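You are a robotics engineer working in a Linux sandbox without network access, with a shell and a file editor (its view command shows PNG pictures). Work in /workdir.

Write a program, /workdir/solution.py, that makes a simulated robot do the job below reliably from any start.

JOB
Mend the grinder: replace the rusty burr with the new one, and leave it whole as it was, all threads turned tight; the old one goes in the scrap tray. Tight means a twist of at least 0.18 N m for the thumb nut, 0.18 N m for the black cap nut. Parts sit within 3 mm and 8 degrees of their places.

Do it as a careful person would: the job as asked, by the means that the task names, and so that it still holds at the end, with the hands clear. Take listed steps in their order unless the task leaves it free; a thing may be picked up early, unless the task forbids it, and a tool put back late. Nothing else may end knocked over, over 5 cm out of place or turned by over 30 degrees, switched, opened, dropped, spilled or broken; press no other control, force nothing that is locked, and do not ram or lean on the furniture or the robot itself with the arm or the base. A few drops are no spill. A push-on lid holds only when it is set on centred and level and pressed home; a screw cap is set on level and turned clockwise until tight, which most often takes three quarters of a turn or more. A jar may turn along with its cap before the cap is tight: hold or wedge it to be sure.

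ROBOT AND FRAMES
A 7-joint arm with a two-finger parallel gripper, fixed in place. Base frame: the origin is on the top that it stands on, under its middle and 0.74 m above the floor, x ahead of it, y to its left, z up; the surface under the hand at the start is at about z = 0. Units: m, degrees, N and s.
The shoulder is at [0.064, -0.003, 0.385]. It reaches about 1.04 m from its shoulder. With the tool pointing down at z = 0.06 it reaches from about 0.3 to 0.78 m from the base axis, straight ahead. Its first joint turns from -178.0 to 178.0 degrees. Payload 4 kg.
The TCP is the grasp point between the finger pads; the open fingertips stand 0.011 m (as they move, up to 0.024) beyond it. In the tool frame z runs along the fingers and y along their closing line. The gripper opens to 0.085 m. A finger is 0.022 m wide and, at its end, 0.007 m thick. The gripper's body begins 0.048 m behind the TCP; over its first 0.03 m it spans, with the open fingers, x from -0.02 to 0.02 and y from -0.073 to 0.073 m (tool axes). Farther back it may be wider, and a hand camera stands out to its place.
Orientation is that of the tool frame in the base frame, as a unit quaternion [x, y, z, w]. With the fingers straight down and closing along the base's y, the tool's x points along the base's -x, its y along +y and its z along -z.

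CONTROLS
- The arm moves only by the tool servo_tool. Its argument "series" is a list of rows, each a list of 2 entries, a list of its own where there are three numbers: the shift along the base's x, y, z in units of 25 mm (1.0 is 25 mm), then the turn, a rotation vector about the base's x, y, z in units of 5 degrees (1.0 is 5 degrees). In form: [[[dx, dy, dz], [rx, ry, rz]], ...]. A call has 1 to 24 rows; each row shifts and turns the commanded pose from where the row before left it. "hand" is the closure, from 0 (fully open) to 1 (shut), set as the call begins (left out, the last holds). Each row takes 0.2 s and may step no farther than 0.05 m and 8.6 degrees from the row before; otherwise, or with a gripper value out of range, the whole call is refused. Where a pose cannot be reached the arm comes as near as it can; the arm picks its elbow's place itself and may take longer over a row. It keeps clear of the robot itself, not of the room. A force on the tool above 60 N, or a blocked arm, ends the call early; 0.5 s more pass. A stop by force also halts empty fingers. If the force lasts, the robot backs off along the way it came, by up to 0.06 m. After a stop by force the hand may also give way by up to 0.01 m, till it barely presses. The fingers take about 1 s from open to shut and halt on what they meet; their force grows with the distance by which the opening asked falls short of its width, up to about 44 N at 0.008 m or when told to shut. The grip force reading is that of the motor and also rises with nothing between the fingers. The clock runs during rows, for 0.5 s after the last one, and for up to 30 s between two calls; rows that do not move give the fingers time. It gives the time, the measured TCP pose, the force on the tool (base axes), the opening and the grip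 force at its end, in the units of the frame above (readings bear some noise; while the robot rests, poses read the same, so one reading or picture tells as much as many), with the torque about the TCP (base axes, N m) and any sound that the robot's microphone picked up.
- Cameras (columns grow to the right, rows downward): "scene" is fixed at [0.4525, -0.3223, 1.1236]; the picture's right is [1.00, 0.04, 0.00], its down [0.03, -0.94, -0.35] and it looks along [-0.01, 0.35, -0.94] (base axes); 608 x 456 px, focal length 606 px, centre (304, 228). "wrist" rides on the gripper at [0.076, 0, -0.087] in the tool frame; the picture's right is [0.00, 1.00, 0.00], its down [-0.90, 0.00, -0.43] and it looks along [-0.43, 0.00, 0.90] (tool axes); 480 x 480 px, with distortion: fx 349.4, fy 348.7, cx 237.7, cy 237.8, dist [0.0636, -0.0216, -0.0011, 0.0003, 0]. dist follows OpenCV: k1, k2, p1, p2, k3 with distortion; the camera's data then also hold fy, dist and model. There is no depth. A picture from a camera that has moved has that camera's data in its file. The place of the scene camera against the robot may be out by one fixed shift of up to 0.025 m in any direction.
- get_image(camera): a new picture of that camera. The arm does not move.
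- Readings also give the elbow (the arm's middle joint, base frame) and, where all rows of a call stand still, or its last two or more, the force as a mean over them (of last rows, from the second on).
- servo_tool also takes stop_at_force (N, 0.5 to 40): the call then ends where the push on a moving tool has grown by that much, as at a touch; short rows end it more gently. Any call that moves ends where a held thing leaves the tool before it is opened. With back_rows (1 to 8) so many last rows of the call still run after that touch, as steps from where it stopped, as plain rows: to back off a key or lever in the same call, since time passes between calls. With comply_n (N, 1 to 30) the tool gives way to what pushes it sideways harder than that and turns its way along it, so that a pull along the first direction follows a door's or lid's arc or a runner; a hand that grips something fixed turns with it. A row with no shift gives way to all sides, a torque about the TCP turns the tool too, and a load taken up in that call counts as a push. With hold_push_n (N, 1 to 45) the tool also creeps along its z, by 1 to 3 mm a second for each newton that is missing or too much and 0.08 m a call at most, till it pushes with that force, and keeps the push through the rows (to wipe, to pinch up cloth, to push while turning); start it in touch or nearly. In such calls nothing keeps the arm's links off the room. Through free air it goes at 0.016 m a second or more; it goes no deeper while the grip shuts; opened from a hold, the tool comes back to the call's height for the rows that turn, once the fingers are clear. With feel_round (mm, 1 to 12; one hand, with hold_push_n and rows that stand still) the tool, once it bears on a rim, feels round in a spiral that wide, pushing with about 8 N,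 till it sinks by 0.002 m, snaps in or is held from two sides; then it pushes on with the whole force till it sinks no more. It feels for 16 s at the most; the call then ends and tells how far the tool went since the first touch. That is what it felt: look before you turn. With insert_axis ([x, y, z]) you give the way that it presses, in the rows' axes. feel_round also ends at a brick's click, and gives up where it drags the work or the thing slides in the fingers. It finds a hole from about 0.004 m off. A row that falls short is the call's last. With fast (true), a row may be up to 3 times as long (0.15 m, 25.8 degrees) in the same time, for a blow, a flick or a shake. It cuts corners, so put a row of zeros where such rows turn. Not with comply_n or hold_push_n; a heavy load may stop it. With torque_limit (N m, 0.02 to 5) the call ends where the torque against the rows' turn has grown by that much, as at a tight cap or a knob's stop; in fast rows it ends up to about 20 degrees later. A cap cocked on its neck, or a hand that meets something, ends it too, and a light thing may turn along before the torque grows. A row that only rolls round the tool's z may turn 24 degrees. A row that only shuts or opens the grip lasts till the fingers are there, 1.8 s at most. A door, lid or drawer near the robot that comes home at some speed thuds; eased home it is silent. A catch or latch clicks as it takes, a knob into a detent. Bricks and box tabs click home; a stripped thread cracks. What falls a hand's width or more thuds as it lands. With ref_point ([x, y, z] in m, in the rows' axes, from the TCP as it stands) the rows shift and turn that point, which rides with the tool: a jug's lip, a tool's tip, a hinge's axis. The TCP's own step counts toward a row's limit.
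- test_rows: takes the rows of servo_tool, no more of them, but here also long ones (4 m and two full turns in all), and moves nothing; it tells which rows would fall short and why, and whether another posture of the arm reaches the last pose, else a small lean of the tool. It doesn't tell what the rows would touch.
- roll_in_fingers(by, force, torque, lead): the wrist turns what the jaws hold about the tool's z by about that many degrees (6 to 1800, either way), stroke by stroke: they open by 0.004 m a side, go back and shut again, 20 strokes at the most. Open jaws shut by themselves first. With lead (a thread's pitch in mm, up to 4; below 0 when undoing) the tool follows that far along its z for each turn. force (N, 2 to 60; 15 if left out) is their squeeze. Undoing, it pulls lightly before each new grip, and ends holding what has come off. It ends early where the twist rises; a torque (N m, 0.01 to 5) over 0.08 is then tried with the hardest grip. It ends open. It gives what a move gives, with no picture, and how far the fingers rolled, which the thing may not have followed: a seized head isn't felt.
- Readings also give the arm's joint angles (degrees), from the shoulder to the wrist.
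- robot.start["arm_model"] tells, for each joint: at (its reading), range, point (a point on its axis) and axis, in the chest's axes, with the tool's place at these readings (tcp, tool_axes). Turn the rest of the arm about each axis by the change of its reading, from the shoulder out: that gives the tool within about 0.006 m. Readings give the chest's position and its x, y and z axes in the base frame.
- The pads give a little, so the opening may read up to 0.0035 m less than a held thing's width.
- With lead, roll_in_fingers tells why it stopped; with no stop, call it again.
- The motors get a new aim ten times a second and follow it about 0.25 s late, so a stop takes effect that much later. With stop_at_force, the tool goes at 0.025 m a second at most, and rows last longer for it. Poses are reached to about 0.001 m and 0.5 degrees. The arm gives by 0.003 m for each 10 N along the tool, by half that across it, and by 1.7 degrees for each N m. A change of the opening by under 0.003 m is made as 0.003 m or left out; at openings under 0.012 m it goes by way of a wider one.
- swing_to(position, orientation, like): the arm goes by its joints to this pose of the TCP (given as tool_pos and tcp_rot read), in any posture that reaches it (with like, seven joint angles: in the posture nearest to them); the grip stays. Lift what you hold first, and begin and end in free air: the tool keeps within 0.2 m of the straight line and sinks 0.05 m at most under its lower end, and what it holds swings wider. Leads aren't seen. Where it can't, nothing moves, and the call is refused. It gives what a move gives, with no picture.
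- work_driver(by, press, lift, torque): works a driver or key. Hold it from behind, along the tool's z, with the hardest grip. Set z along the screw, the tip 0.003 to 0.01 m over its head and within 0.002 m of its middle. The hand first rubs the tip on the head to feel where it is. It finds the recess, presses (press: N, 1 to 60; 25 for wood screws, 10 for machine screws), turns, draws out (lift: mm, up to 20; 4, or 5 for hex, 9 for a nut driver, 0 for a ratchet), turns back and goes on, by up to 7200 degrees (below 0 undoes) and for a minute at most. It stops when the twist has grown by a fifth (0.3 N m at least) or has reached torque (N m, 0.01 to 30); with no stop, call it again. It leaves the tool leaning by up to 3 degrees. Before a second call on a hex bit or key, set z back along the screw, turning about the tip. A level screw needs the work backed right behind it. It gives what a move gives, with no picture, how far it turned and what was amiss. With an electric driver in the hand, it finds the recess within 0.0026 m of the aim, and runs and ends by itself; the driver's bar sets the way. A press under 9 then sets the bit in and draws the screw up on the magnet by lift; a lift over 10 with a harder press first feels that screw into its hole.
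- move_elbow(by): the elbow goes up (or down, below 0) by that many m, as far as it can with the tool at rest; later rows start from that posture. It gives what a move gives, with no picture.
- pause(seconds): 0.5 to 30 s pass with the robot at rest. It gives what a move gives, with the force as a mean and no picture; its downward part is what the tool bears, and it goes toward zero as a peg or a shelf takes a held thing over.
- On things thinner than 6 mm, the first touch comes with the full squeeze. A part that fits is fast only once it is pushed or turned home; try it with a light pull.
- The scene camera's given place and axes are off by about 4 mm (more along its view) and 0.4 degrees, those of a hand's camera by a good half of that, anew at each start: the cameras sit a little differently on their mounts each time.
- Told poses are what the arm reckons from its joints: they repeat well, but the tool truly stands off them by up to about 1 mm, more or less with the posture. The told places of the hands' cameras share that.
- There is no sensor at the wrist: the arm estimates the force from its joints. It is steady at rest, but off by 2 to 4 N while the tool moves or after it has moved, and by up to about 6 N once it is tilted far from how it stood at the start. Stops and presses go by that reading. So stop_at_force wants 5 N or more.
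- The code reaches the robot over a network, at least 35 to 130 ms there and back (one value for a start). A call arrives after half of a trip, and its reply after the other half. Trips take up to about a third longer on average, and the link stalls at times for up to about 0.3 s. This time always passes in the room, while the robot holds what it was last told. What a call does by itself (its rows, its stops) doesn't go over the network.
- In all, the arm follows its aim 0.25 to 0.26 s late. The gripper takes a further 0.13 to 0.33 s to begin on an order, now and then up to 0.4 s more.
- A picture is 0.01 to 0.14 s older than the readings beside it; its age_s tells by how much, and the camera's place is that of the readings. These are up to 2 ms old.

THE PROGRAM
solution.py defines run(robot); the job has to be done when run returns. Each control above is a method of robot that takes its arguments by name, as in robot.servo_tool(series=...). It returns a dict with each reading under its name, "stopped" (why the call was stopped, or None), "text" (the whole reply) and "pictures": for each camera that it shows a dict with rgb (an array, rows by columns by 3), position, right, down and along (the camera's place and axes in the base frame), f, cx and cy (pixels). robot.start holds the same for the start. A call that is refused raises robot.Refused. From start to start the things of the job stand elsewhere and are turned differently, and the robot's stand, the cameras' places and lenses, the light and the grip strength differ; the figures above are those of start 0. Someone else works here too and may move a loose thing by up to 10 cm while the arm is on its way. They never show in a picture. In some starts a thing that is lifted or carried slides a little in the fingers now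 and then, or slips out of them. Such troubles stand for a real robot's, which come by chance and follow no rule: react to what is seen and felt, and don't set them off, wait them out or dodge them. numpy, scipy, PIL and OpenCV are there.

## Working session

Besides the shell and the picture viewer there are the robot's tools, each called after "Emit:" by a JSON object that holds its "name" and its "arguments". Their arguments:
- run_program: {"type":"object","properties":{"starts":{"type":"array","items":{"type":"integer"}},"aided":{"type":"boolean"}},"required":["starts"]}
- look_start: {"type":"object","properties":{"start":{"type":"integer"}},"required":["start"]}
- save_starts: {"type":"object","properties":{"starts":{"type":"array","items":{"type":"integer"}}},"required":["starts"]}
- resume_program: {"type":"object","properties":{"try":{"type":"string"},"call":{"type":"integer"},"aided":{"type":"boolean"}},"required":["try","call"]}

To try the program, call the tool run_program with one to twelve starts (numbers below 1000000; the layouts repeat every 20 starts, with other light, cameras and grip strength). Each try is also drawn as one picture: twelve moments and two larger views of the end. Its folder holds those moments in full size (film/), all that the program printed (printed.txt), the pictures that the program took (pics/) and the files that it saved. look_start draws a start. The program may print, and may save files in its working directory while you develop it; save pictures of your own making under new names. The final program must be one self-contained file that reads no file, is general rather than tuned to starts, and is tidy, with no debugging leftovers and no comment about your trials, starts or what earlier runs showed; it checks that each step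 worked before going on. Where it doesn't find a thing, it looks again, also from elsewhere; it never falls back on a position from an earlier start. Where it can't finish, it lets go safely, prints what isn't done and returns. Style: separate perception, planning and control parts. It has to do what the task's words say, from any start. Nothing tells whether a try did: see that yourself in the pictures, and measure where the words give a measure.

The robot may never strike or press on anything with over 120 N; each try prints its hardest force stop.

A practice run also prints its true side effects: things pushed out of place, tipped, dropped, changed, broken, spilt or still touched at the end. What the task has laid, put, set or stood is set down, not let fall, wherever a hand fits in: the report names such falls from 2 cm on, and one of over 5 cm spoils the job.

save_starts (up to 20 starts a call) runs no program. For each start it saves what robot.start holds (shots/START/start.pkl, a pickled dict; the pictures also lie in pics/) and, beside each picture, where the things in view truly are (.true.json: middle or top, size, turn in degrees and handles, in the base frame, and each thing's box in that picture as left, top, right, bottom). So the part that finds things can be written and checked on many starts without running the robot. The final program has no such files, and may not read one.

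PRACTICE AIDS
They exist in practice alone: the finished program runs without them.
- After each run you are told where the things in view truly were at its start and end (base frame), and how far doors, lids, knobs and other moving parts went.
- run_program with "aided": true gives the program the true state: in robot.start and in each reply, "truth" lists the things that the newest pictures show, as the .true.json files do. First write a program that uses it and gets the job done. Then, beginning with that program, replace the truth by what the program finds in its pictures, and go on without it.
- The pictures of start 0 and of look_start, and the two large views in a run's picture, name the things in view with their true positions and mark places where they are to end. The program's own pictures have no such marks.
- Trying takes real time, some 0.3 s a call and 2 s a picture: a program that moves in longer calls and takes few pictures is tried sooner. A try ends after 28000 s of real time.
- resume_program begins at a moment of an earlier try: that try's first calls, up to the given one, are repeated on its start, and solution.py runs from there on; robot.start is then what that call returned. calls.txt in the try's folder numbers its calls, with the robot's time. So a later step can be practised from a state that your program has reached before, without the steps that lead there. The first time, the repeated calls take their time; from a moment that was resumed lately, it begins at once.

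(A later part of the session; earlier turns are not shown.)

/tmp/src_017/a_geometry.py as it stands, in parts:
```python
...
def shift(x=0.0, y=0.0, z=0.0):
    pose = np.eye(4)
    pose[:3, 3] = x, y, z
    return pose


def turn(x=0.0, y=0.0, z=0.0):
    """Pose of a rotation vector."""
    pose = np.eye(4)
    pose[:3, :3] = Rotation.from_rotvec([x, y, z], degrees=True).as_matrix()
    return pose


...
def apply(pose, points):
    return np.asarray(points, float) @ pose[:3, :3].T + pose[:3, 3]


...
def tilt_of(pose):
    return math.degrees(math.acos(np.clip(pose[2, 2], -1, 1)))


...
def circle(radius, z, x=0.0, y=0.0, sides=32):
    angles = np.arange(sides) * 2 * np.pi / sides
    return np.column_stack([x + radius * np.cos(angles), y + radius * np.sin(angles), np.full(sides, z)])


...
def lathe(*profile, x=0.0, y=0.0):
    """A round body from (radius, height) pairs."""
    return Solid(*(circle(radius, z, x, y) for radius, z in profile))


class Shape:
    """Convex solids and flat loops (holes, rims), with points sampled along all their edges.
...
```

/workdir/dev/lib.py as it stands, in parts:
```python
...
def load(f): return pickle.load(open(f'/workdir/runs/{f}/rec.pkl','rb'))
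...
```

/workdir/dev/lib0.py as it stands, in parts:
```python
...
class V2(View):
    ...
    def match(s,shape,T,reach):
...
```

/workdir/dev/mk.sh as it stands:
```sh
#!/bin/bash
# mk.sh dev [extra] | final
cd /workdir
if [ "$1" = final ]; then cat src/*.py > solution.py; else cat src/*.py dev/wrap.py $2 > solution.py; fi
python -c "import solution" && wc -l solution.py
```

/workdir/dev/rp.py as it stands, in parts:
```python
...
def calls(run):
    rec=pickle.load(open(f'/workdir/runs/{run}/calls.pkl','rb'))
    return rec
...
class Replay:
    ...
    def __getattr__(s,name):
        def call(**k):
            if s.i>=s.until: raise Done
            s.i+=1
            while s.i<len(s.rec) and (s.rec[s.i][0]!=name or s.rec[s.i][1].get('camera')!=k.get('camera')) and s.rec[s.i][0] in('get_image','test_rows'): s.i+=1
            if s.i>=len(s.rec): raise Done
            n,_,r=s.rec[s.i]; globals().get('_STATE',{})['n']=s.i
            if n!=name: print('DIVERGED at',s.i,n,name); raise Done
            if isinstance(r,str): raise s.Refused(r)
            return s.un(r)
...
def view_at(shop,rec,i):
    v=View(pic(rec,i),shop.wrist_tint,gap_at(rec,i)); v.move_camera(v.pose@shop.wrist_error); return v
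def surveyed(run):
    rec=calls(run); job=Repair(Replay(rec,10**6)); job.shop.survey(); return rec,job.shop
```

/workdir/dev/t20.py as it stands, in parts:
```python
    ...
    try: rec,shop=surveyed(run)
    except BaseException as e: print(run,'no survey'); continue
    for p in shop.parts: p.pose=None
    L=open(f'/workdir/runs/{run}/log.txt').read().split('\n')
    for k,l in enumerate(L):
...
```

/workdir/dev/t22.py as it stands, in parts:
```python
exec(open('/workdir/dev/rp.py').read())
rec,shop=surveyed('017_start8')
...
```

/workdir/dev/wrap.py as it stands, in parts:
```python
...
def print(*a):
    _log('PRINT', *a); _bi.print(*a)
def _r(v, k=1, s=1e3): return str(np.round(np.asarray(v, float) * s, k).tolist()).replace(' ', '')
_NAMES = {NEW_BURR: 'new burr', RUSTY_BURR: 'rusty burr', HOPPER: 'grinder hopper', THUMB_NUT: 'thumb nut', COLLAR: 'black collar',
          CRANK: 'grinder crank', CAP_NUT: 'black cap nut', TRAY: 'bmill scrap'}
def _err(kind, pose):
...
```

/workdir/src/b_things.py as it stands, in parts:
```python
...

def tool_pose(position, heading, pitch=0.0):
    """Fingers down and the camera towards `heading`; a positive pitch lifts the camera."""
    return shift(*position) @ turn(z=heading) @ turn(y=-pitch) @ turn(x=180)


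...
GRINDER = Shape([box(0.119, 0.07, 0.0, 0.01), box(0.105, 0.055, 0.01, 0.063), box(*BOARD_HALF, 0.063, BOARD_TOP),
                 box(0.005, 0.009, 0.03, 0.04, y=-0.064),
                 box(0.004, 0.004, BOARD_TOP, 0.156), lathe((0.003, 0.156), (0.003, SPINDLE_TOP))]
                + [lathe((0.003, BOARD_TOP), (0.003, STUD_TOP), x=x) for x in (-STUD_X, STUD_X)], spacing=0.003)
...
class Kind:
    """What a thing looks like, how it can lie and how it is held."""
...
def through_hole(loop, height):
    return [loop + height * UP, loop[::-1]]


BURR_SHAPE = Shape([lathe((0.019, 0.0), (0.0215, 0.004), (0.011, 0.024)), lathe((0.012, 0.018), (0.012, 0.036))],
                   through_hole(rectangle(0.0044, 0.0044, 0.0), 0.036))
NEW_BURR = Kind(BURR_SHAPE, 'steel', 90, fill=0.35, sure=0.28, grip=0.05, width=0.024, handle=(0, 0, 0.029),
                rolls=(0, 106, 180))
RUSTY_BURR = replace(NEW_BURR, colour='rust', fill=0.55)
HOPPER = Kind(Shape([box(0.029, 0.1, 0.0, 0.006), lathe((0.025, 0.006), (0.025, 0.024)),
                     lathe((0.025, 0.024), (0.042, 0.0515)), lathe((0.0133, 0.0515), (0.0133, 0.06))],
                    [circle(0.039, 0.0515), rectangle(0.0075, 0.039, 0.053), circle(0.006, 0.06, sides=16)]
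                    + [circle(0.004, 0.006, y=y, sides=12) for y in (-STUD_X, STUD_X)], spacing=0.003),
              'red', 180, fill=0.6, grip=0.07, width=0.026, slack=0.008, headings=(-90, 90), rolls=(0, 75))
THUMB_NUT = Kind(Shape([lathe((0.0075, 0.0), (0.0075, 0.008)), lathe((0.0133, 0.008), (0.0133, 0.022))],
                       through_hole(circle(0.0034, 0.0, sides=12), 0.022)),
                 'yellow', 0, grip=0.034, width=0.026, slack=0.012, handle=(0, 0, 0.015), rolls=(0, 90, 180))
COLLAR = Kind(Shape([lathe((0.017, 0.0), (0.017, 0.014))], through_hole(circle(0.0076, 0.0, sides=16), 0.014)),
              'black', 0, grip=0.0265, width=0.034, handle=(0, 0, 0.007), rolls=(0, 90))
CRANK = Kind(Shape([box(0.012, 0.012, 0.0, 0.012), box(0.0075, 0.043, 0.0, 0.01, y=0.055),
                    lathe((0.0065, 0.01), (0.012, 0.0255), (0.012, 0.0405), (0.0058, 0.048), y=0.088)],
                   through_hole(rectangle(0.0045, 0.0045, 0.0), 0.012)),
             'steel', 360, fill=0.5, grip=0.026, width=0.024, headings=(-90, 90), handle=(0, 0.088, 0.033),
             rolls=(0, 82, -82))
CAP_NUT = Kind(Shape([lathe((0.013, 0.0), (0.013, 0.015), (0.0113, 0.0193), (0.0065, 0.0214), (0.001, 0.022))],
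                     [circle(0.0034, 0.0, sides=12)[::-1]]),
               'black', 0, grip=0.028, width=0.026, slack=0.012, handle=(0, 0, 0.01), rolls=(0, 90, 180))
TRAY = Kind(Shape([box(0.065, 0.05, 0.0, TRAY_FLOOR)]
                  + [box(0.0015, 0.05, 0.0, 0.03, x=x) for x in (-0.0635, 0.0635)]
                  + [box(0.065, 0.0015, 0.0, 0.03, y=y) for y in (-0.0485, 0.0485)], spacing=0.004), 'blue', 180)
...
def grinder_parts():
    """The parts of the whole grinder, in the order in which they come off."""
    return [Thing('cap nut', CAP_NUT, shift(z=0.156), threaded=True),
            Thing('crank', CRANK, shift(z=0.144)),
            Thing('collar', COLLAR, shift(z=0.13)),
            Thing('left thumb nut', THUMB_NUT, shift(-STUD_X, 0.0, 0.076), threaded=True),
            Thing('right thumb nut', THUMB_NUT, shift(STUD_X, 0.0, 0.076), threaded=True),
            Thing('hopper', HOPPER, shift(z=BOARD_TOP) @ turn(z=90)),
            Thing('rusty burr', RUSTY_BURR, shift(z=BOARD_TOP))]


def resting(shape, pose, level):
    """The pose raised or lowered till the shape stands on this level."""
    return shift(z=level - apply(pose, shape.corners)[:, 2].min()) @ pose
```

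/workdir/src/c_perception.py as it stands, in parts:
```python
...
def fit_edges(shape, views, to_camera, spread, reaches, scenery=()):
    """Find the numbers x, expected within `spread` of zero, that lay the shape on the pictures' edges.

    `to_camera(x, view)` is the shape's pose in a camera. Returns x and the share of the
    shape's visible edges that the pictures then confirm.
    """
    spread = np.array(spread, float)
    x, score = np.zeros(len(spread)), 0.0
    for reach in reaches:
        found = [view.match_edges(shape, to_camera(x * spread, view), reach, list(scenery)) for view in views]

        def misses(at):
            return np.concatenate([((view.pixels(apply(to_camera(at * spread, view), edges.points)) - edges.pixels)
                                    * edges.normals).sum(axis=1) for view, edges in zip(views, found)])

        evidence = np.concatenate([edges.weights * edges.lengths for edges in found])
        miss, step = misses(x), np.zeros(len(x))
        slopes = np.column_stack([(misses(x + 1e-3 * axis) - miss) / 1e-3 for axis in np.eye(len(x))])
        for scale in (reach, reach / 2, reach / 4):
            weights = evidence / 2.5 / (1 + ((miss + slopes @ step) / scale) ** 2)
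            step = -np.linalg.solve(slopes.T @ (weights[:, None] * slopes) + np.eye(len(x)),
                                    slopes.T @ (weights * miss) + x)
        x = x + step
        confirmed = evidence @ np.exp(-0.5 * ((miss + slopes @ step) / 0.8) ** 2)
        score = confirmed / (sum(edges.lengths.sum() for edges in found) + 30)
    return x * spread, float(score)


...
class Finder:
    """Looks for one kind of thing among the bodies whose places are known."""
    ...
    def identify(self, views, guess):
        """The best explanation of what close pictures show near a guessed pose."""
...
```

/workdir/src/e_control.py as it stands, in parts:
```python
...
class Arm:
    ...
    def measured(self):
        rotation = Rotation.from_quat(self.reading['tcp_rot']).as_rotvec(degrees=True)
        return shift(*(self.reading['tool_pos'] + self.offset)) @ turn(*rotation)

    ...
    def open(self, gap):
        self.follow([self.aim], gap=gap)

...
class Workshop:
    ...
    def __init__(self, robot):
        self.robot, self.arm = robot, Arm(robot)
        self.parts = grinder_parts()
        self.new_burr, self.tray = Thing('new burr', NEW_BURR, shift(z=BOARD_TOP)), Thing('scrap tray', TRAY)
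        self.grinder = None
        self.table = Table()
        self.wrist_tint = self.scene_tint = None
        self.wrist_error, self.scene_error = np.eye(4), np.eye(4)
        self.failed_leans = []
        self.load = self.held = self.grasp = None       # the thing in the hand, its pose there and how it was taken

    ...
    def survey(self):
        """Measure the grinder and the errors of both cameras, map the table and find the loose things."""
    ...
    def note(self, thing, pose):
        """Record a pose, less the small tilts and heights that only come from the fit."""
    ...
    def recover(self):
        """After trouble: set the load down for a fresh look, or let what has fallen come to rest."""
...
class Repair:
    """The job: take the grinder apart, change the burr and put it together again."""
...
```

```bash
cd /workdir; python - <<'EOF'
p='src/b_things.py'; s=open(p).read()
a='''THUMB_NUT = Kind(Shape([lathe((0.0075, 0.0), (0.0075, 0.008)), lathe((0.0133, 0.008), (0.0133, 0.022))],
                       through_hole(circle(0.0034, 0.0, sides=12), 0.022)),'''
b='''THUMB_NUT = Kind(Shape([lathe((0.0079, 0.0), (0.0079, 0.008)), lathe((0.0133, 0.008), (0.0133, 0.022))],
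                       [THREAD_MOUTH, circle(0.0034, 0.022, sides=12)]),'''
assert a in s; s=s.replace(a,b)
s=s.replace("[circle(0.0034, 0.0, sides=12)[::-1]]),","[THREAD_MOUTH]),")
s=s.replace("BURR_SHAPE = Shape(","THREAD_MOUTH = circle(0.0044, 0.0, sides=12)[::-1]\nBURR_SHAPE = Shape(")
open(p,'w').write(s)
EOF
cat > dev/t23.py <<'EOF'
exec(open('/workdir/dev/rp.py').read())
import re
# every recorded identify of a part that was really there, with the present code
NAMES={'thumb nut':THUMB_NUT,'black cap nut':CAP_NUT,'new burr':NEW_BURR,'rusty burr':RUSTY_BURR,'black collar':COLLAR,'grinder crank':CRANK,'grinder hopper':HOPPER}
for run in [r.split('/')[-1] for a in sys.argv[2:] for r in sorted(glob.glob(f'/workdir/runs/{a}*'))]:
    try: rec,shop=surveyed(run)
    except BaseException as e: print(run,'no survey'); continue
    for l in open(f'/workdir/runs/{run}/log.txt'):
        m=re.match(r' *(\d+) .*~ identify ([a-z ]+) ([\d.]+) at (\S+) yaw (\S+) tilt (\S+) ERR (\S+) .*truetilt (\d+)',l)
        if not m or m[2] not in NAMES or int(m[8])<int(sys.argv[1]) or np.hypot(*eval(m[7])[:2])>40: continue
        i=int(m[1]); ids=[j for j in range(i-6,i+1) if rec[j][0]=='get_image'][-2:]
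        K=NAMES[m[2]]; f=Finder(K,shop.grinder,[(GRINDER,shop.grinder),(TRAY.shape,shop.tray.pose)])
        at=np.array(eval(m[4]))/1e3; true=at-np.array(eval(m[7]))/1e3
        r=f.identify([view_at(shop,rec,j) for j in ids],resting(K.shape,shift(*at[:2]),0))
        print(run[1:].replace('_start','/'),i,m[2],'true',m[8],'was',m[3],m[6],'now',round(r.score,2),round(tilt_of(r.pose)),(apply(r.pose,K.shape.centre)-true)*1e3)
EOF
python dev/t23.py 10 013 014 015 017
```

```text
14/11 209 thumb nut true 90 was 0.49 90.0 now 0.5 90 [-0.23  0.61  0.59]
14/11 430 thumb nut true 90 was 0.51 90.0 now 0.51 90 [ 0.04 -0.39  0.58]
14/11 479 thumb nut true 90 was 0.52 90.0 now 0.53 90 [-0.37 -0.81  0.56]
14/11 658 grinder crank true 82 was 0.45 84.0 now 0.47 79 [-0.36 -1.73  2.57]
14/11 675 grinder crank true 82 was 0.45 84.0 now 0.49 79 [ 0.23 -1.64  2.13]
14/12 237 grinder hopper true 85 was 0.08 0.0 now 0.51 84 [-0.57  0.7   0.08]
14/13 77 black cap nut true 180 was 0.59 180.0 now 0.66 180 [ 0.   -0.74 -0.02]
14/13 98 grinder crank true 82 was 0.46 84.0 now 0.23 0 [-19.05   2.46  10.43]
14/16 142 thumb nut true 14 was 0.66 14.0 now 0.66 14 [-0.76 -0.78  0.16]
14/18 225 grinder hopper true 75 was 0.16 0.0 now 0.34 75 [-0.77  1.21  4.23]
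14/18 229 grinder hopper true 75 was 0.17 0.0 now 0.43 75 [ 0.52 -0.11  1.3 ]
14/18 239 grinder hopper true 75 was 0.16 0.0 now 0.46 75 [-0.8   0.6   1.48]
15/10 278 thumb nut true 90 was 0.56 90.0 now 0.57 90 [-0.59  0.94  0.6 ]
15/10 386 thumb nut true 90 was 0.55 90.0 now 0.55 90 [-0.61  0.05  0.55]
15/8 311 thumb nut true 90 was 0.43 90.0 now 0.45 90 [1.23 0.88 0.6 ]
15/8 345 thumb nut true 180 was 0.42 180.0 now 0.5 180 [ 1.48  0.15 -0.2 ]
17/1 340 thumb nut true 90 was 0.52 90.0 now 0.53 90 [2.56 0.88 0.38]
17/1 497 black collar true 90 was 0.51 90.0 now 0.51 90 [2.24 0.96 0.63]
17/1 521 black collar true 90 was 0.57 90.0 now 0.57 90 [2.02 1.18 0.96]
17/1 552 black collar true 180 was 0.66 0.0 now 0.66 0 [2.38 0.98 0.15]
17/1 604 grinder crank true 82 was 0.57 82.0 now 0.57 82 [ 1.84 -0.79  1.45]
17/1 628 grinder crank true 82 was 0.47 82.0 now 0.47 82 [ 1.04 -0.02  1.4 ]
17/1 704 black cap nut true 90 was 0.60 90.0 now 0.62 90 [ 2.82 -0.89  0.05]
17/10 172 thumb nut true 90 was 0.56 90.0 now 0.57 90 [0.09 0.03 0.57]
17/10 369 thumb nut true 90 was 0.51 90.0 now 0.53 90 [-0.28  0.42  0.54]
17/13 431 thumb nut true 90 was 0.48 90.0 now 0.49 90 [ 0.48 -0.74  0.58]
17/13 455 thumb nut true 90 was 0.47 90.0 now 0.47 90 [ 0.4  -1.11  0.41]
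17/13 670 black cap nut true 86 was 0.59 90.0 now 0.6 90 [0.98 0.37 0.02]
17/13 694 black cap nut true 86 was 0.65 90.0 now 0.51 90 [0.57 3.19 0.01]
17/16 473 thumb nut true 90 was 0.53 90.0 now 0.55 90 [-0.17 -0.19  0.56]
17/8 335 thumb nut true 147 was 0.44 32.3 now 0.53 148 [1.41 1.12 0.47]
```

```bash
cd /workdir; cat > dev/resume.py <<'EOF'


# ---- resume harness: the survey is replayed from a recording, the parts' poses come from its truth ----
class _Replay:
    class Refused(Exception): pass
    def __init__(s, rec): s.rec, s.i = rec, 0; s.start = s.un(rec[0][2])
    @staticmethod
    def un(r):
        r = dict(r); r['pictures'] = {k: dict(p, rgb=cv2.imdecode(p['rgb'], 1)) for k, p in r['pictures'].items()}; return r
    def __getattr__(s, name):
        def call(**k):
            s.i += 1
            while s.rec[s.i][0] != name or s.rec[s.i][1].get('camera') != k.get('camera'): s.i += 1
            if isinstance(s.rec[s.i][2], str): raise s.Refused(s.rec[s.i][2])
            return s.un(s.rec[s.i][2])
        return call
def _real_run(robot):
    run, call, step, lost, count = min(_CASES, key=lambda c: np.linalg.norm(np.subtract(_pickle.load(open(f'/workdir/runs/{c[0]}/calls.pkl', 'rb'))[c[1]][2]['tool_pos'], robot.start['tool_pos'])))
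    rec = _pickle.load(open(f'/workdir/runs/{run}/calls.pkl', 'rb'))
    job = Repair(_Replay(rec)); shop = job.shop
    global _LOG
    keep, _LOG = _LOG, None
    shop.survey(); _LOG = keep
    import re
    names = {'thumb nut': None, 'black cap nut': 0, 'grinder crank': 1, 'black collar': 2, 'grinder hopper': 5, 'rusty burr': 6}
    things = {t.name: t for t in shop.parts + [shop.new_burr]}; current = None
    for l in open(f'/workdir/runs/{run}/log.txt'):
        if not l.split() or not l.split()[0].isdigit() or int(l.split()[0]) > call: continue
        m = re.search(r'(?:TAKE_OFF|FIT|SCRAP) (.*)$', l)
        if m: current = things[m[1]]
        m = re.search(r'~ (?:track|follow) ([a-z ]+) [\d.]+ at (\S+) yaw (\S+) tilt', l)
        if m and current and _NAMES[current.kind] == m[1]:
            pose = turn(z=float(m[3]) + (90 if current.kind is HOPPER and run < '015' else 0))
            shop.note(current, shift(*np.array(eval(m[2])) / 1e3 - apply(pose, current.kind.shape.centre)) @ pose); current.tight = 'FIT' in step.upper()
    if lost: things[lost].pose = None
    shop.robot = shop.arm.robot = robot; shop.arm.reading = robot.start; shop.arm.aim = shop.arm.measured()
    k = [n for n, _ in job.steps].index(step); job.steps = job.steps[k:k + count]
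    shop.recover()
    job.run()
EOF
for r in 014_start12 014_start18; do grep -A8 "INJECTED" runs/$r/log.txt | tail -9 | cut -c1-130; done; head -3 runs/014_start12/calls.txt; sed -n 218,222p runs/014_start12/calls.txt | cut -c1-150
```

```text
 212  528.0       INJECTED DROP
 213  529.2       . servo 1 d[0.0,0.0,0.0] r[0.0,0.0,0.0] {'hand': 0.53} -> p[330.0,385.6,208.7] h49 F[0.7,-1.1,0.7] Tz-0.01 g39.4
 214  531.0       . servo 1 d[0.0,0.0,0.0] r[0.0,0.0,0.0] {'hand': 1.0} -> p[330.0,385.6,208.6] h49 F[1.0,-1.1,0.7] Tz-0.01 g0.0 J
 214  531.0 PRINT Trouble while trying to take off the hopper: it slipped out of the fingers.
 214  531.0 RECOVER
 215  532.4   . servo 1 d[0.0,0.0,0.0] r[0.0,0.0,0.0] {'hand': 0.47} -> p[330.0,385.6,208.6] h49 F[1.0,-1.1,0.7] Tz0.0 g45.2 J-16,
 216  535.0   . pause 0 d[0.0,0.0,0.0] r[0.0,0.0,0.0] {'seconds': 2} -> p[330.0,385.6,208.6] h49 F[0.9,-1.1,1.0] Tz-0.01 g45.2 J-1
 216  535.0 TAKE_OFF hopper
 216  535.0   FIND hopper
 208  537.0       INJECTED DROP
 209  538.2       . servo 1 d[0.0,0.0,0.0] r[0.0,0.0,0.0] {'hand': 0.53} -> p[545.0,321.1,250.8] h0 F[-0.1,0.2,-0.6] Tz0.11 g39.7 
 210  539.7       . servo 1 d[0.0,0.0,0.0] r[0.0,0.0,0.0] {'hand': 1.0} -> p[544.9,321.0,250.6] h0 F[-0.2,0.3,-0.6] Tz0.09 g0.0 J-
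 210  539.7 PRINT Trouble while trying to take off the hopper: it slipped out of the fingers.
 210  539.7 RECOVER
 211  541.3   . servo 1 d[0.0,0.0,0.0] r[0.0,0.0,0.0] {'hand': 0.47} -> p[544.9,321.0,250.6] h0 F[-0.1,0.1,-0.5] Tz0.11 g44.3 J-13
 212  543.9   . pause 0 d[0.0,0.0,0.0] r[0.0,0.0,0.0] {'seconds': 2} -> p[544.9,321.0,250.6] h0 F[0.0,0.3,-0.6] Tz0.1 g44.3 J-13,-
 212  543.9 TAKE_OFF hopper
 212  543.9   FIND hopper
1 1.0 s servo_tool
2 1.1 s get_image
3 7.6 s swing_to
218 536.5 s get_image
219 540.8 s servo_tool
220 540.9 s get_image
221 545.2 s servo_tool
222 545.3 s get_image
```

```bash
cd /workdir; cat > /tmp/cases.py <<'EOF'
_CASES = [('014_start12', 216, 'take off the hopper', 'hopper', 4), ('014_start18', 212, 'take off the hopper', 'hopper', 4)]
EOF
cat dev/resume.py /tmp/cases.py > /tmp/extra.py; dev/mk.sh dev /tmp/extra.py
```

```text
1815 solution.py
```

Emit:
{"name": "resume_program", "arguments": {"try": "014_start12", "call": 216, "aided": true}}

```text
start 12: the program ran to its end; ended at 700 s after 93 calls; force stops 0; side effects: none; picture: runs/018_start12/film.png
truly, at the start (base frame, m): new burr middle [0.237, 0.31, 0.018], turned 13.0 degrees; grinder hopper middle [0.45, 0.34, 0.1], turned -180.0 degrees; black collar middle [0.45, 0.34, 0.137], turned 180.0 degrees; grinder crank middle [0.45, 0.296, 0.168], turned -90.0 degrees; thumb nut middle [0.535, 0.34, 0.087], turned -180.0 degrees; thumb nut middle [0.365, 0.34, 0.087], turned -180.0 degrees; black cap nut middle [0.45, 0.34, 0.167], turned -180.0 degrees; rusty burr middle [0.45, 0.34, 0.088], turned -180.0 degrees; bmill scrap top [0.136, 0.484, 0.004], turned 171.0 degrees
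truly, at the end (base frame, m): new burr middle [0.45, 0.34, 0.088], turned 0.0 degrees; grinder hopper middle [0.291, 0.403, 0.04], turned -122.0 degrees; black collar middle [0.37, 0.219, 0.007], turned -128.0 degrees; grinder crank middle [0.549, 0.219, 0.024], turned 174.0 degrees; thumb nut middle [0.622, 0.308, 0.011], turned -98.0 degrees; thumb nut middle [0.269, 0.365, 0.012], turned -94.0 degrees; black cap nut middle [0.442, 0.471, 0.011], turned -81.0 degrees; rusty burr middle [0.137, 0.485, 0.022], turned -149.0 degrees; bmill scrap top [0.136, 0.484, 0.004], turned 171.0 degrees; leaflet middle [0.611, 0.018, 0.133], turned 179.0 degrees
Trouble while trying to fit the hopper: the arm stopped on its way.
Trouble while trying to fit the hopper: the arm stopped on its way.
Trouble while trying to fit the hopper: the arm stopped on its way.
Trouble while trying to fit the hopper: the arm stopped on its way.
Trouble while trying to fit the hopper: the arm stopped on its way.
Trouble while trying to fit the hopper: the arm stopped on its way.
Trouble while trying to fit the hopper: the arm stopped on its way.
Trouble while trying to fit the hopper: the arm stopped on its way.
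Stopped: could not fit the hopper. Not done: fit the hopper.
```

Emit:
{"name": "resume_program", "arguments": {"try": "014_start18", "call": 212, "aided": true}}

```text
start 18: the program ran to its end; ended at 627 s after 36 calls; force stops 0; side effects: none; picture: runs/019_start18/film.png
truly, at the start (base frame, m): new burr middle [0.313, 0.462, 0.018], turned 81.0 degrees; grinder hopper middle [0.55, 0.34, 0.1], turned -180.0 degrees; black collar middle [0.55, 0.34, 0.137], turned 180.0 degrees; grinder crank middle [0.55, 0.296, 0.168], turned -90.0 degrees; thumb nut middle [0.635, 0.34, 0.087], turned -180.0 degrees; thumb nut middle [0.465, 0.34, 0.087], turned -180.0 degrees; black cap nut middle [0.55, 0.34, 0.167], turned -180.0 degrees; rusty burr middle [0.55, 0.34, 0.088], turned -180.0 degrees; bmill scrap top [0.2, 0.34, 0.004], turned 180.0 degrees
truly, at the end (base frame, m): new burr middle [0.313, 0.462, 0.018], turned 81.0 degrees; grinder hopper middle [0.549, 0.327, 0.11], turned 175.0 degrees; black collar middle [0.37, 0.345, 0.007], turned 169.0 degrees; grinder crank middle [0.461, 0.202, 0.024], turned 177.0 degrees; thumb nut middle [0.556, 0.181, 0.011], turned -57.0 degrees; thumb nut middle [0.386, 0.272, 0.011], turned -86.0 degrees; black cap nut middle [0.477, 0.451, 0.011], turned -47.0 degrees; rusty burr middle [0.551, 0.339, 0.088], turned -180.0 degrees; bmill scrap top [0.2, 0.34, 0.004], turned 180.0 degrees; leaflet middle [0.826, 0.092, 0.133], turned 170.0 degrees
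Trouble while trying to take off the hopper: no way to take it.
Trouble while trying to take off the hopper: no way to take it.
Trouble while trying to take off the hopper: no way to take it.
Trouble while trying to take off the hopper: no way to take it.
Trouble while trying to take off the hopper: no way to take it.
Trouble while trying to take off the hopper: no way to take it.
Trouble while trying to take off the hopper: no way to take it.
Trouble while trying to take off the hopper: no way to take it.
Stopped: could not take off the hopper. Not done: take off the hopper; put the rusty burr in the scrap tray; fit the new burr; fit the hopper.
```

```bash
cd /workdir; grep -A14 "FIT hopper" runs/018_start12/log.txt | head -24 | sed 's/  */ /g' | cut -c1-230; echo; head -34 runs/019_start18/log.txt | sed 's/  */ /g' | cut -c1-170; python - <<'EOF'
import cv2,glob,numpy as np
ims=[]
for r in ('018_start12','019_start18'):
    f=sorted(glob.glob(f'/workdir/runs/{r}/pics/*wrist.png')); print(len(f))
    ims+= [cv2.resize(cv2.imread(x),(400,400)) for x in (f[1],f[2],f[-1])]
cv2.imwrite('/workdir/v/b.png',np.vstack([np.hstack(ims[:3]),np.hstack(ims[3:])]))
EOF
```

```text
 52 626.0 FIT hopper
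 52 626.0 PICK hopper
 52 626.0 _PUSH_UPRIGHT hopper
 54 627.3 . servo 2 d[0.0,0.0,11.9] r[0.0,0.0,0.0] -> p[450.8,339.7,182.8] h-0 F[1.0,0.7,0.5] Tz-0.04 g40.1 J0,-0,49,-41 
 55 630.0 . servo 14 d[-198.7,84.0,-51.4] r[-0.0,0.0,-32.0] {'hand': 1.0} -> p[446.2,341.7,182.5] h-6 F[-0.7,1.6,1.4] Tz0.12 g5.4 J5,8,44,-58 STOP stopped in row 7: the arm was blocked (hand on something outside); the 
 56 631.1 . servo 3 d[4.0,-1.2,0.7] r[4.0,8.0,5.0] -> p[449.4,340.3,183.2] h-1 F[-1.6,-1.1,1.3] Tz0.04 g5.4 J-3,2,49,-44 
 56 631.1 PRINT Trouble while trying to fit the hopper: the arm stopped on its way.
 56 631.1 RECOVER
 57 632.8 . servo 1 d[0.0,0.0,0.0] r[0.0,0.0,0.0] {'hand': 0.47} -> p[450.4,340.9,183.9] h-1 F[1.2,0.3,1.1] Tz0.04 g45.2 J-3,2,49,-44 
 58 635.3 . pause 0 d[0.0,0.0,0.0] r[0.0,0.0,0.0] {'seconds': 2} -> p[450.5,340.9,184.0] h-1 F[1.2,0.5,1.3] Tz0.04 g45.2 J-3,2,49,-44 
 58 635.3 FIT hopper
 58 635.3 PICK hopper
 58 635.3 _PUSH_UPRIGHT hopper
 60 638.4 . servo 14 d[-198.7,84.0,-52.1] r[-0.0,0.0,-32.0] {'hand': 1.0} -> p[446.1,341.7,183.9] h-6 F[1.3,-0.5,1.2] Tz-0.04 g5.4 J2,11,44,-60 STOP stopped in row 7: the arm was blocked (hand on something outside); the 
 61 639.6 . servo 3 d[4.1,-1.2,-0.7] r[4.0,9.0,5.0] -> p[449.4,340.2,184.3] h-1 F[-4.1,-0.6,4.3] Tz-0.19 g5.4 J-6,5,50,-46 
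 61 639.6 PRINT Trouble while trying to fit the hopper: the arm stopped on its way.
 61 639.6 RECOVER
 62 641.6 . servo 1 d[0.0,0.0,0.0] r[0.0,0.0,0.0] {'hand': 0.47} -> p[449.3,340.2,184.3] h-1 F[-0.5,2.0,1.4] Tz-0.1 g45.2 J-6,5,50,-46 
 63 644.2 . pause 0 d[0.0,0.0,0.0] r[0.0,0.0,0.0] {'seconds': 2} -> p[449.3,340.2,184.3] h-1 F[-0.3,2.0,1.5] Tz-0.11 g45.2 J-6,5,50,-46 
 63 644.2 FIT hopper
 63 644.2 PICK hopper
 63 644.2 _PUSH_UPRIGHT hopper
 65 647.0 . servo 14 d[-198.7,84.0,-52.1] r[-0.0,0.0,-32.0] {'hand': 1.0} -> p[445.2,341.9,183.7] h-7 F[-0.3,0.8,0.9] Tz0.06 g5.4 J-1,14,44,-63 STOP stopped in row 7: the arm was blocked (hand on something outside); the 
 66 648.2 . servo 3 d[5.0,-1.4,-0.5] r[4.0,9.0,6.0] -> p[448.6,340.2,184.1] h-0 F[-4.7,0.3,3.8] Tz-0.11 g5.4 J-9,8,50,-48 

 0 0.0 RECOVER
 1 549.6 . servo 1 d[0.0,0.0,0.0] r[0.0,0.0,0.0] {'hand': 0.47} -> p[544.9,321.2,250.7] h0 F[0.0,0.3,-0.5] Tz0.1 g44.3 J-13,11,67,-40 
 2 552.2 . pause 0 d[0.0,0.0,0.0] r[0.0,0.0,0.0] {'seconds': 2} -> p[544.9,321.2,250.7] h0 F[0.0,0.3,-0.6] Tz0.1 g44.3 J-13,11,67,-40 
 2 552.2 TAKE_OFF hopper
 2 552.2 FIND hopper
 3 553.4 . servo 3 d[0.0,0.0,-0.7] r[0.0,0.0,-0.0] -> p[544.6,320.7,249.5] h0 F[0.5,-0.2,0.1] Tz0.26 g44.3 J-14,10,67,-40 
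 4 553.4 . pic wrist
 4 553.4 ~ candidates grinder hopper 0.11 [539.0,319.0,76.0] (0.4s)
 4 553.4 _INSPECT hopper
 5 555.7 . servo 5 d[5.0,18.6,59.9] r[-0.0,-0.0,-21.0] -> p[550.1,340.0,310.2] h-20 F[0.3,0.5,-0.5] Tz0.0 g44.3 J-9,6,77,-58 
 6 555.7 . pic wrist
 7 559.7 . servo 16 d[-0.2,-0.7,-0.3] r[-0.0,-0.0,110.0] -> p[549.7,339.3,309.6] h90 F[0.1,-1.4,-1.4] Tz0.01 g44.3 J-33,24,80,41 
 8 559.7 . pic wrist
 8 559.7 ~ identify grinder hopper 0.44 at [550.0,313.0,150.0] yaw -88 tilt 74.4 ERR [0.2,0.1,1.4] dyaw 0.4 truetilt 75 (10.8s)
 8 559.7 PICK hopper
 8 559.7 _PUSH_UPRIGHT hopper
 10 573.5 . servo 6 d[-0.5,-63.9,-65.7] r[0.0,-0.0,-1.0] {'hand': 1.0} -> p[549.0,275.4,244.7] h89 F[0.0,-0.6,0.6] Tz-0.05 g0.0 J-32,25,66,42 
 11 575.7 . servo 3 d[0.0,0.0,-35.1] r[0.0,0.0,0.0] {'stop_at_force': 10} -> p[549.5,275.6,209.4] h89 F[0.5,-0.1,1.0] Tz0.0 g0.0 J-31,26,62,41 
 12 579.1 . servo 14 d[1.3,65.0,0.0] r[0.0,0.0,0.0] {'stop_at_force': 12} -> p[550.9,340.6,209.6] h89 F[0.3,-0.9,-0.4] Tz0.03 g0.0 J-30,26,67,38 
 13 580.5 . servo 4 d[0.0,0.0,60.0] r[0.0,0.0,0.0] -> p[550.9,340.5,270.0] h89 F[0.9,0.2,-0.9] Tz-0.05 g0.0 J-31,24,74,40 
 14 582.2 . servo 1 d[0.0,0.0,0.0] r[0.0,0.0,0.0] {'hand': 0.47} -> p[550.9,340.5,269.6] h89 F[0.9,0.2,-0.7] Tz-0.04 g45.6 J-31,24,74,40 
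 14 582.2 FIND hopper
 15 583.4 . servo 3 d[0.0,0.0,-18.6] r[0.0,0.0,0.0] -> p[551.1,340.6,250.8] h89 F[0.8,0.7,1.4] Tz-0.07 g45.6 J-32,26,72,38 
 16 583.4 . pic wrist
 16 583.4 ~ candidates grinder hopper 0.29 [550.0,333.0,85.0] (0.9s)
 16 583.4 _INSPECT hopper
 17 586.1 . servo 5 d[-0.0,-8.3,73.9] r[0.0,-0.0,0.0] -> p[550.8,332.4,325.4] h89 F[0.2,-0.7,-1.1] Tz-0.09 g45.6 J-33,24,81,41 
 18 586.1 . pic wrist
 19 590.2 . servo 16 d[0.5,-0.0,-0.4] r[0.0,0.0,-110.0] -> p[550.7,331.9,325.3] h-21 F[-0.3,0.1,0.0] Tz-0.05 g45.6 J-9,6,79,-59 
 20 590.2 . pic wrist
 20 590.2 ~ identify grinder hopper 0.61 at [548.0,327.0,110.0] yaw 85 tilt 13.7 ERR [-0.9,-0.3,-0.2] dyaw 0.4 truetilt 14 (10.9s)
 20 590.2 PRINT Trouble while trying to take off the hopper: no way to take it.
 20 590.2 RECOVER
 21 602.1 . servo 1 d[0.0,0.0,0.0] r[0.0,0.0,0.0] {'hand': 0.46} -> p[550.8,331.9,325.0] h-21 F[-0.3,0.3,0.2] Tz-0.06 g45.6 J-9,6,79,-59 
14
6
```

View /workdir/v/b.png

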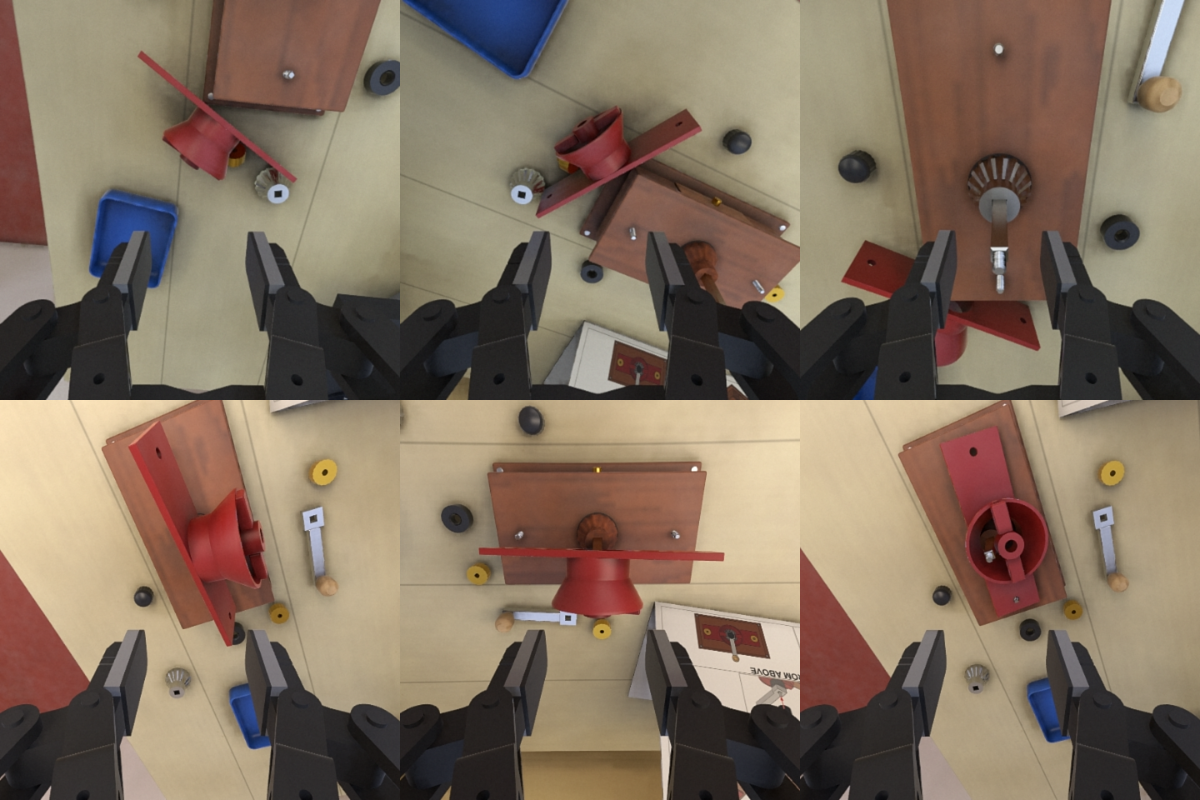

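```bash
cd /workdir; ls; ls src dev runs | head -150; wc -l src/*
```

```text
data
dev
pics
runs
shots
solution.py
src
start0
v
dev:
around.sh
base.py
drop.py
e1.py
e10.py
e2.py
e3.py
e4.py
e5.py
e6.py
e7.py
e8.py
e9.py
last.sh
lib.py
lib0.py
low.py
mk.sh
mont.py
recm.py
resume.py
rl.py
rp.py
short.py
show.sh
stats.py
strokes.py
t1.py
t10.py
t11.py
t12.py
t13.py
t14.py
t15.py
t16.py
t17.py
t18.py
t19.py
t2.py
t20.py
t21.py
t22.py
t23.py
t3.py
t4.py
t5.py
t6.py
t7.py
t8.py
t9.py
t9b.py
tip.py
wrap.py

runs:
002_start0
003_start0
004_start0
005_start0
006_start0
007_start0
008_start0
008_start1
008_start13
008_start14
008_start3
008_start5
008_start8
008_start9
009_start13
009_start14
009_start5
009_start8
009_start9
010_start0
010_start1
011_start20
011_start22
011_start26
011_start27
011_start28
011_start29
011_start31
011_start32
011_start33
011_start35
011_start36
011_start38
012_start0
012_start9
013_start0
013_start1
013_start10
013_start15
013_start2
013_start3
013_start4
013_start5
013_start6
013_start7
013_start8
013_start9
014_start11
014_start12
014_start13
014_start14
014_start16
014_start17
014_start18
014_start19
015_start1
015_start10
015_start13
015_start16
015_start5
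015_start8
016_start100
016_start103
016_start107
016_start114
017_start1
017_start10
017_start13
017_start16
017_start5
017_start8
018_start12
019_start18

src:
a_geometry.py
b_things.py
c_perception.py
d_planning.py
e_control.py
  167 src/a_geometry.py
  166 src/b_things.py
  418 src/c_perception.py
  243 src/d_planning.py
  671 src/e_control.py
 1665 total
```

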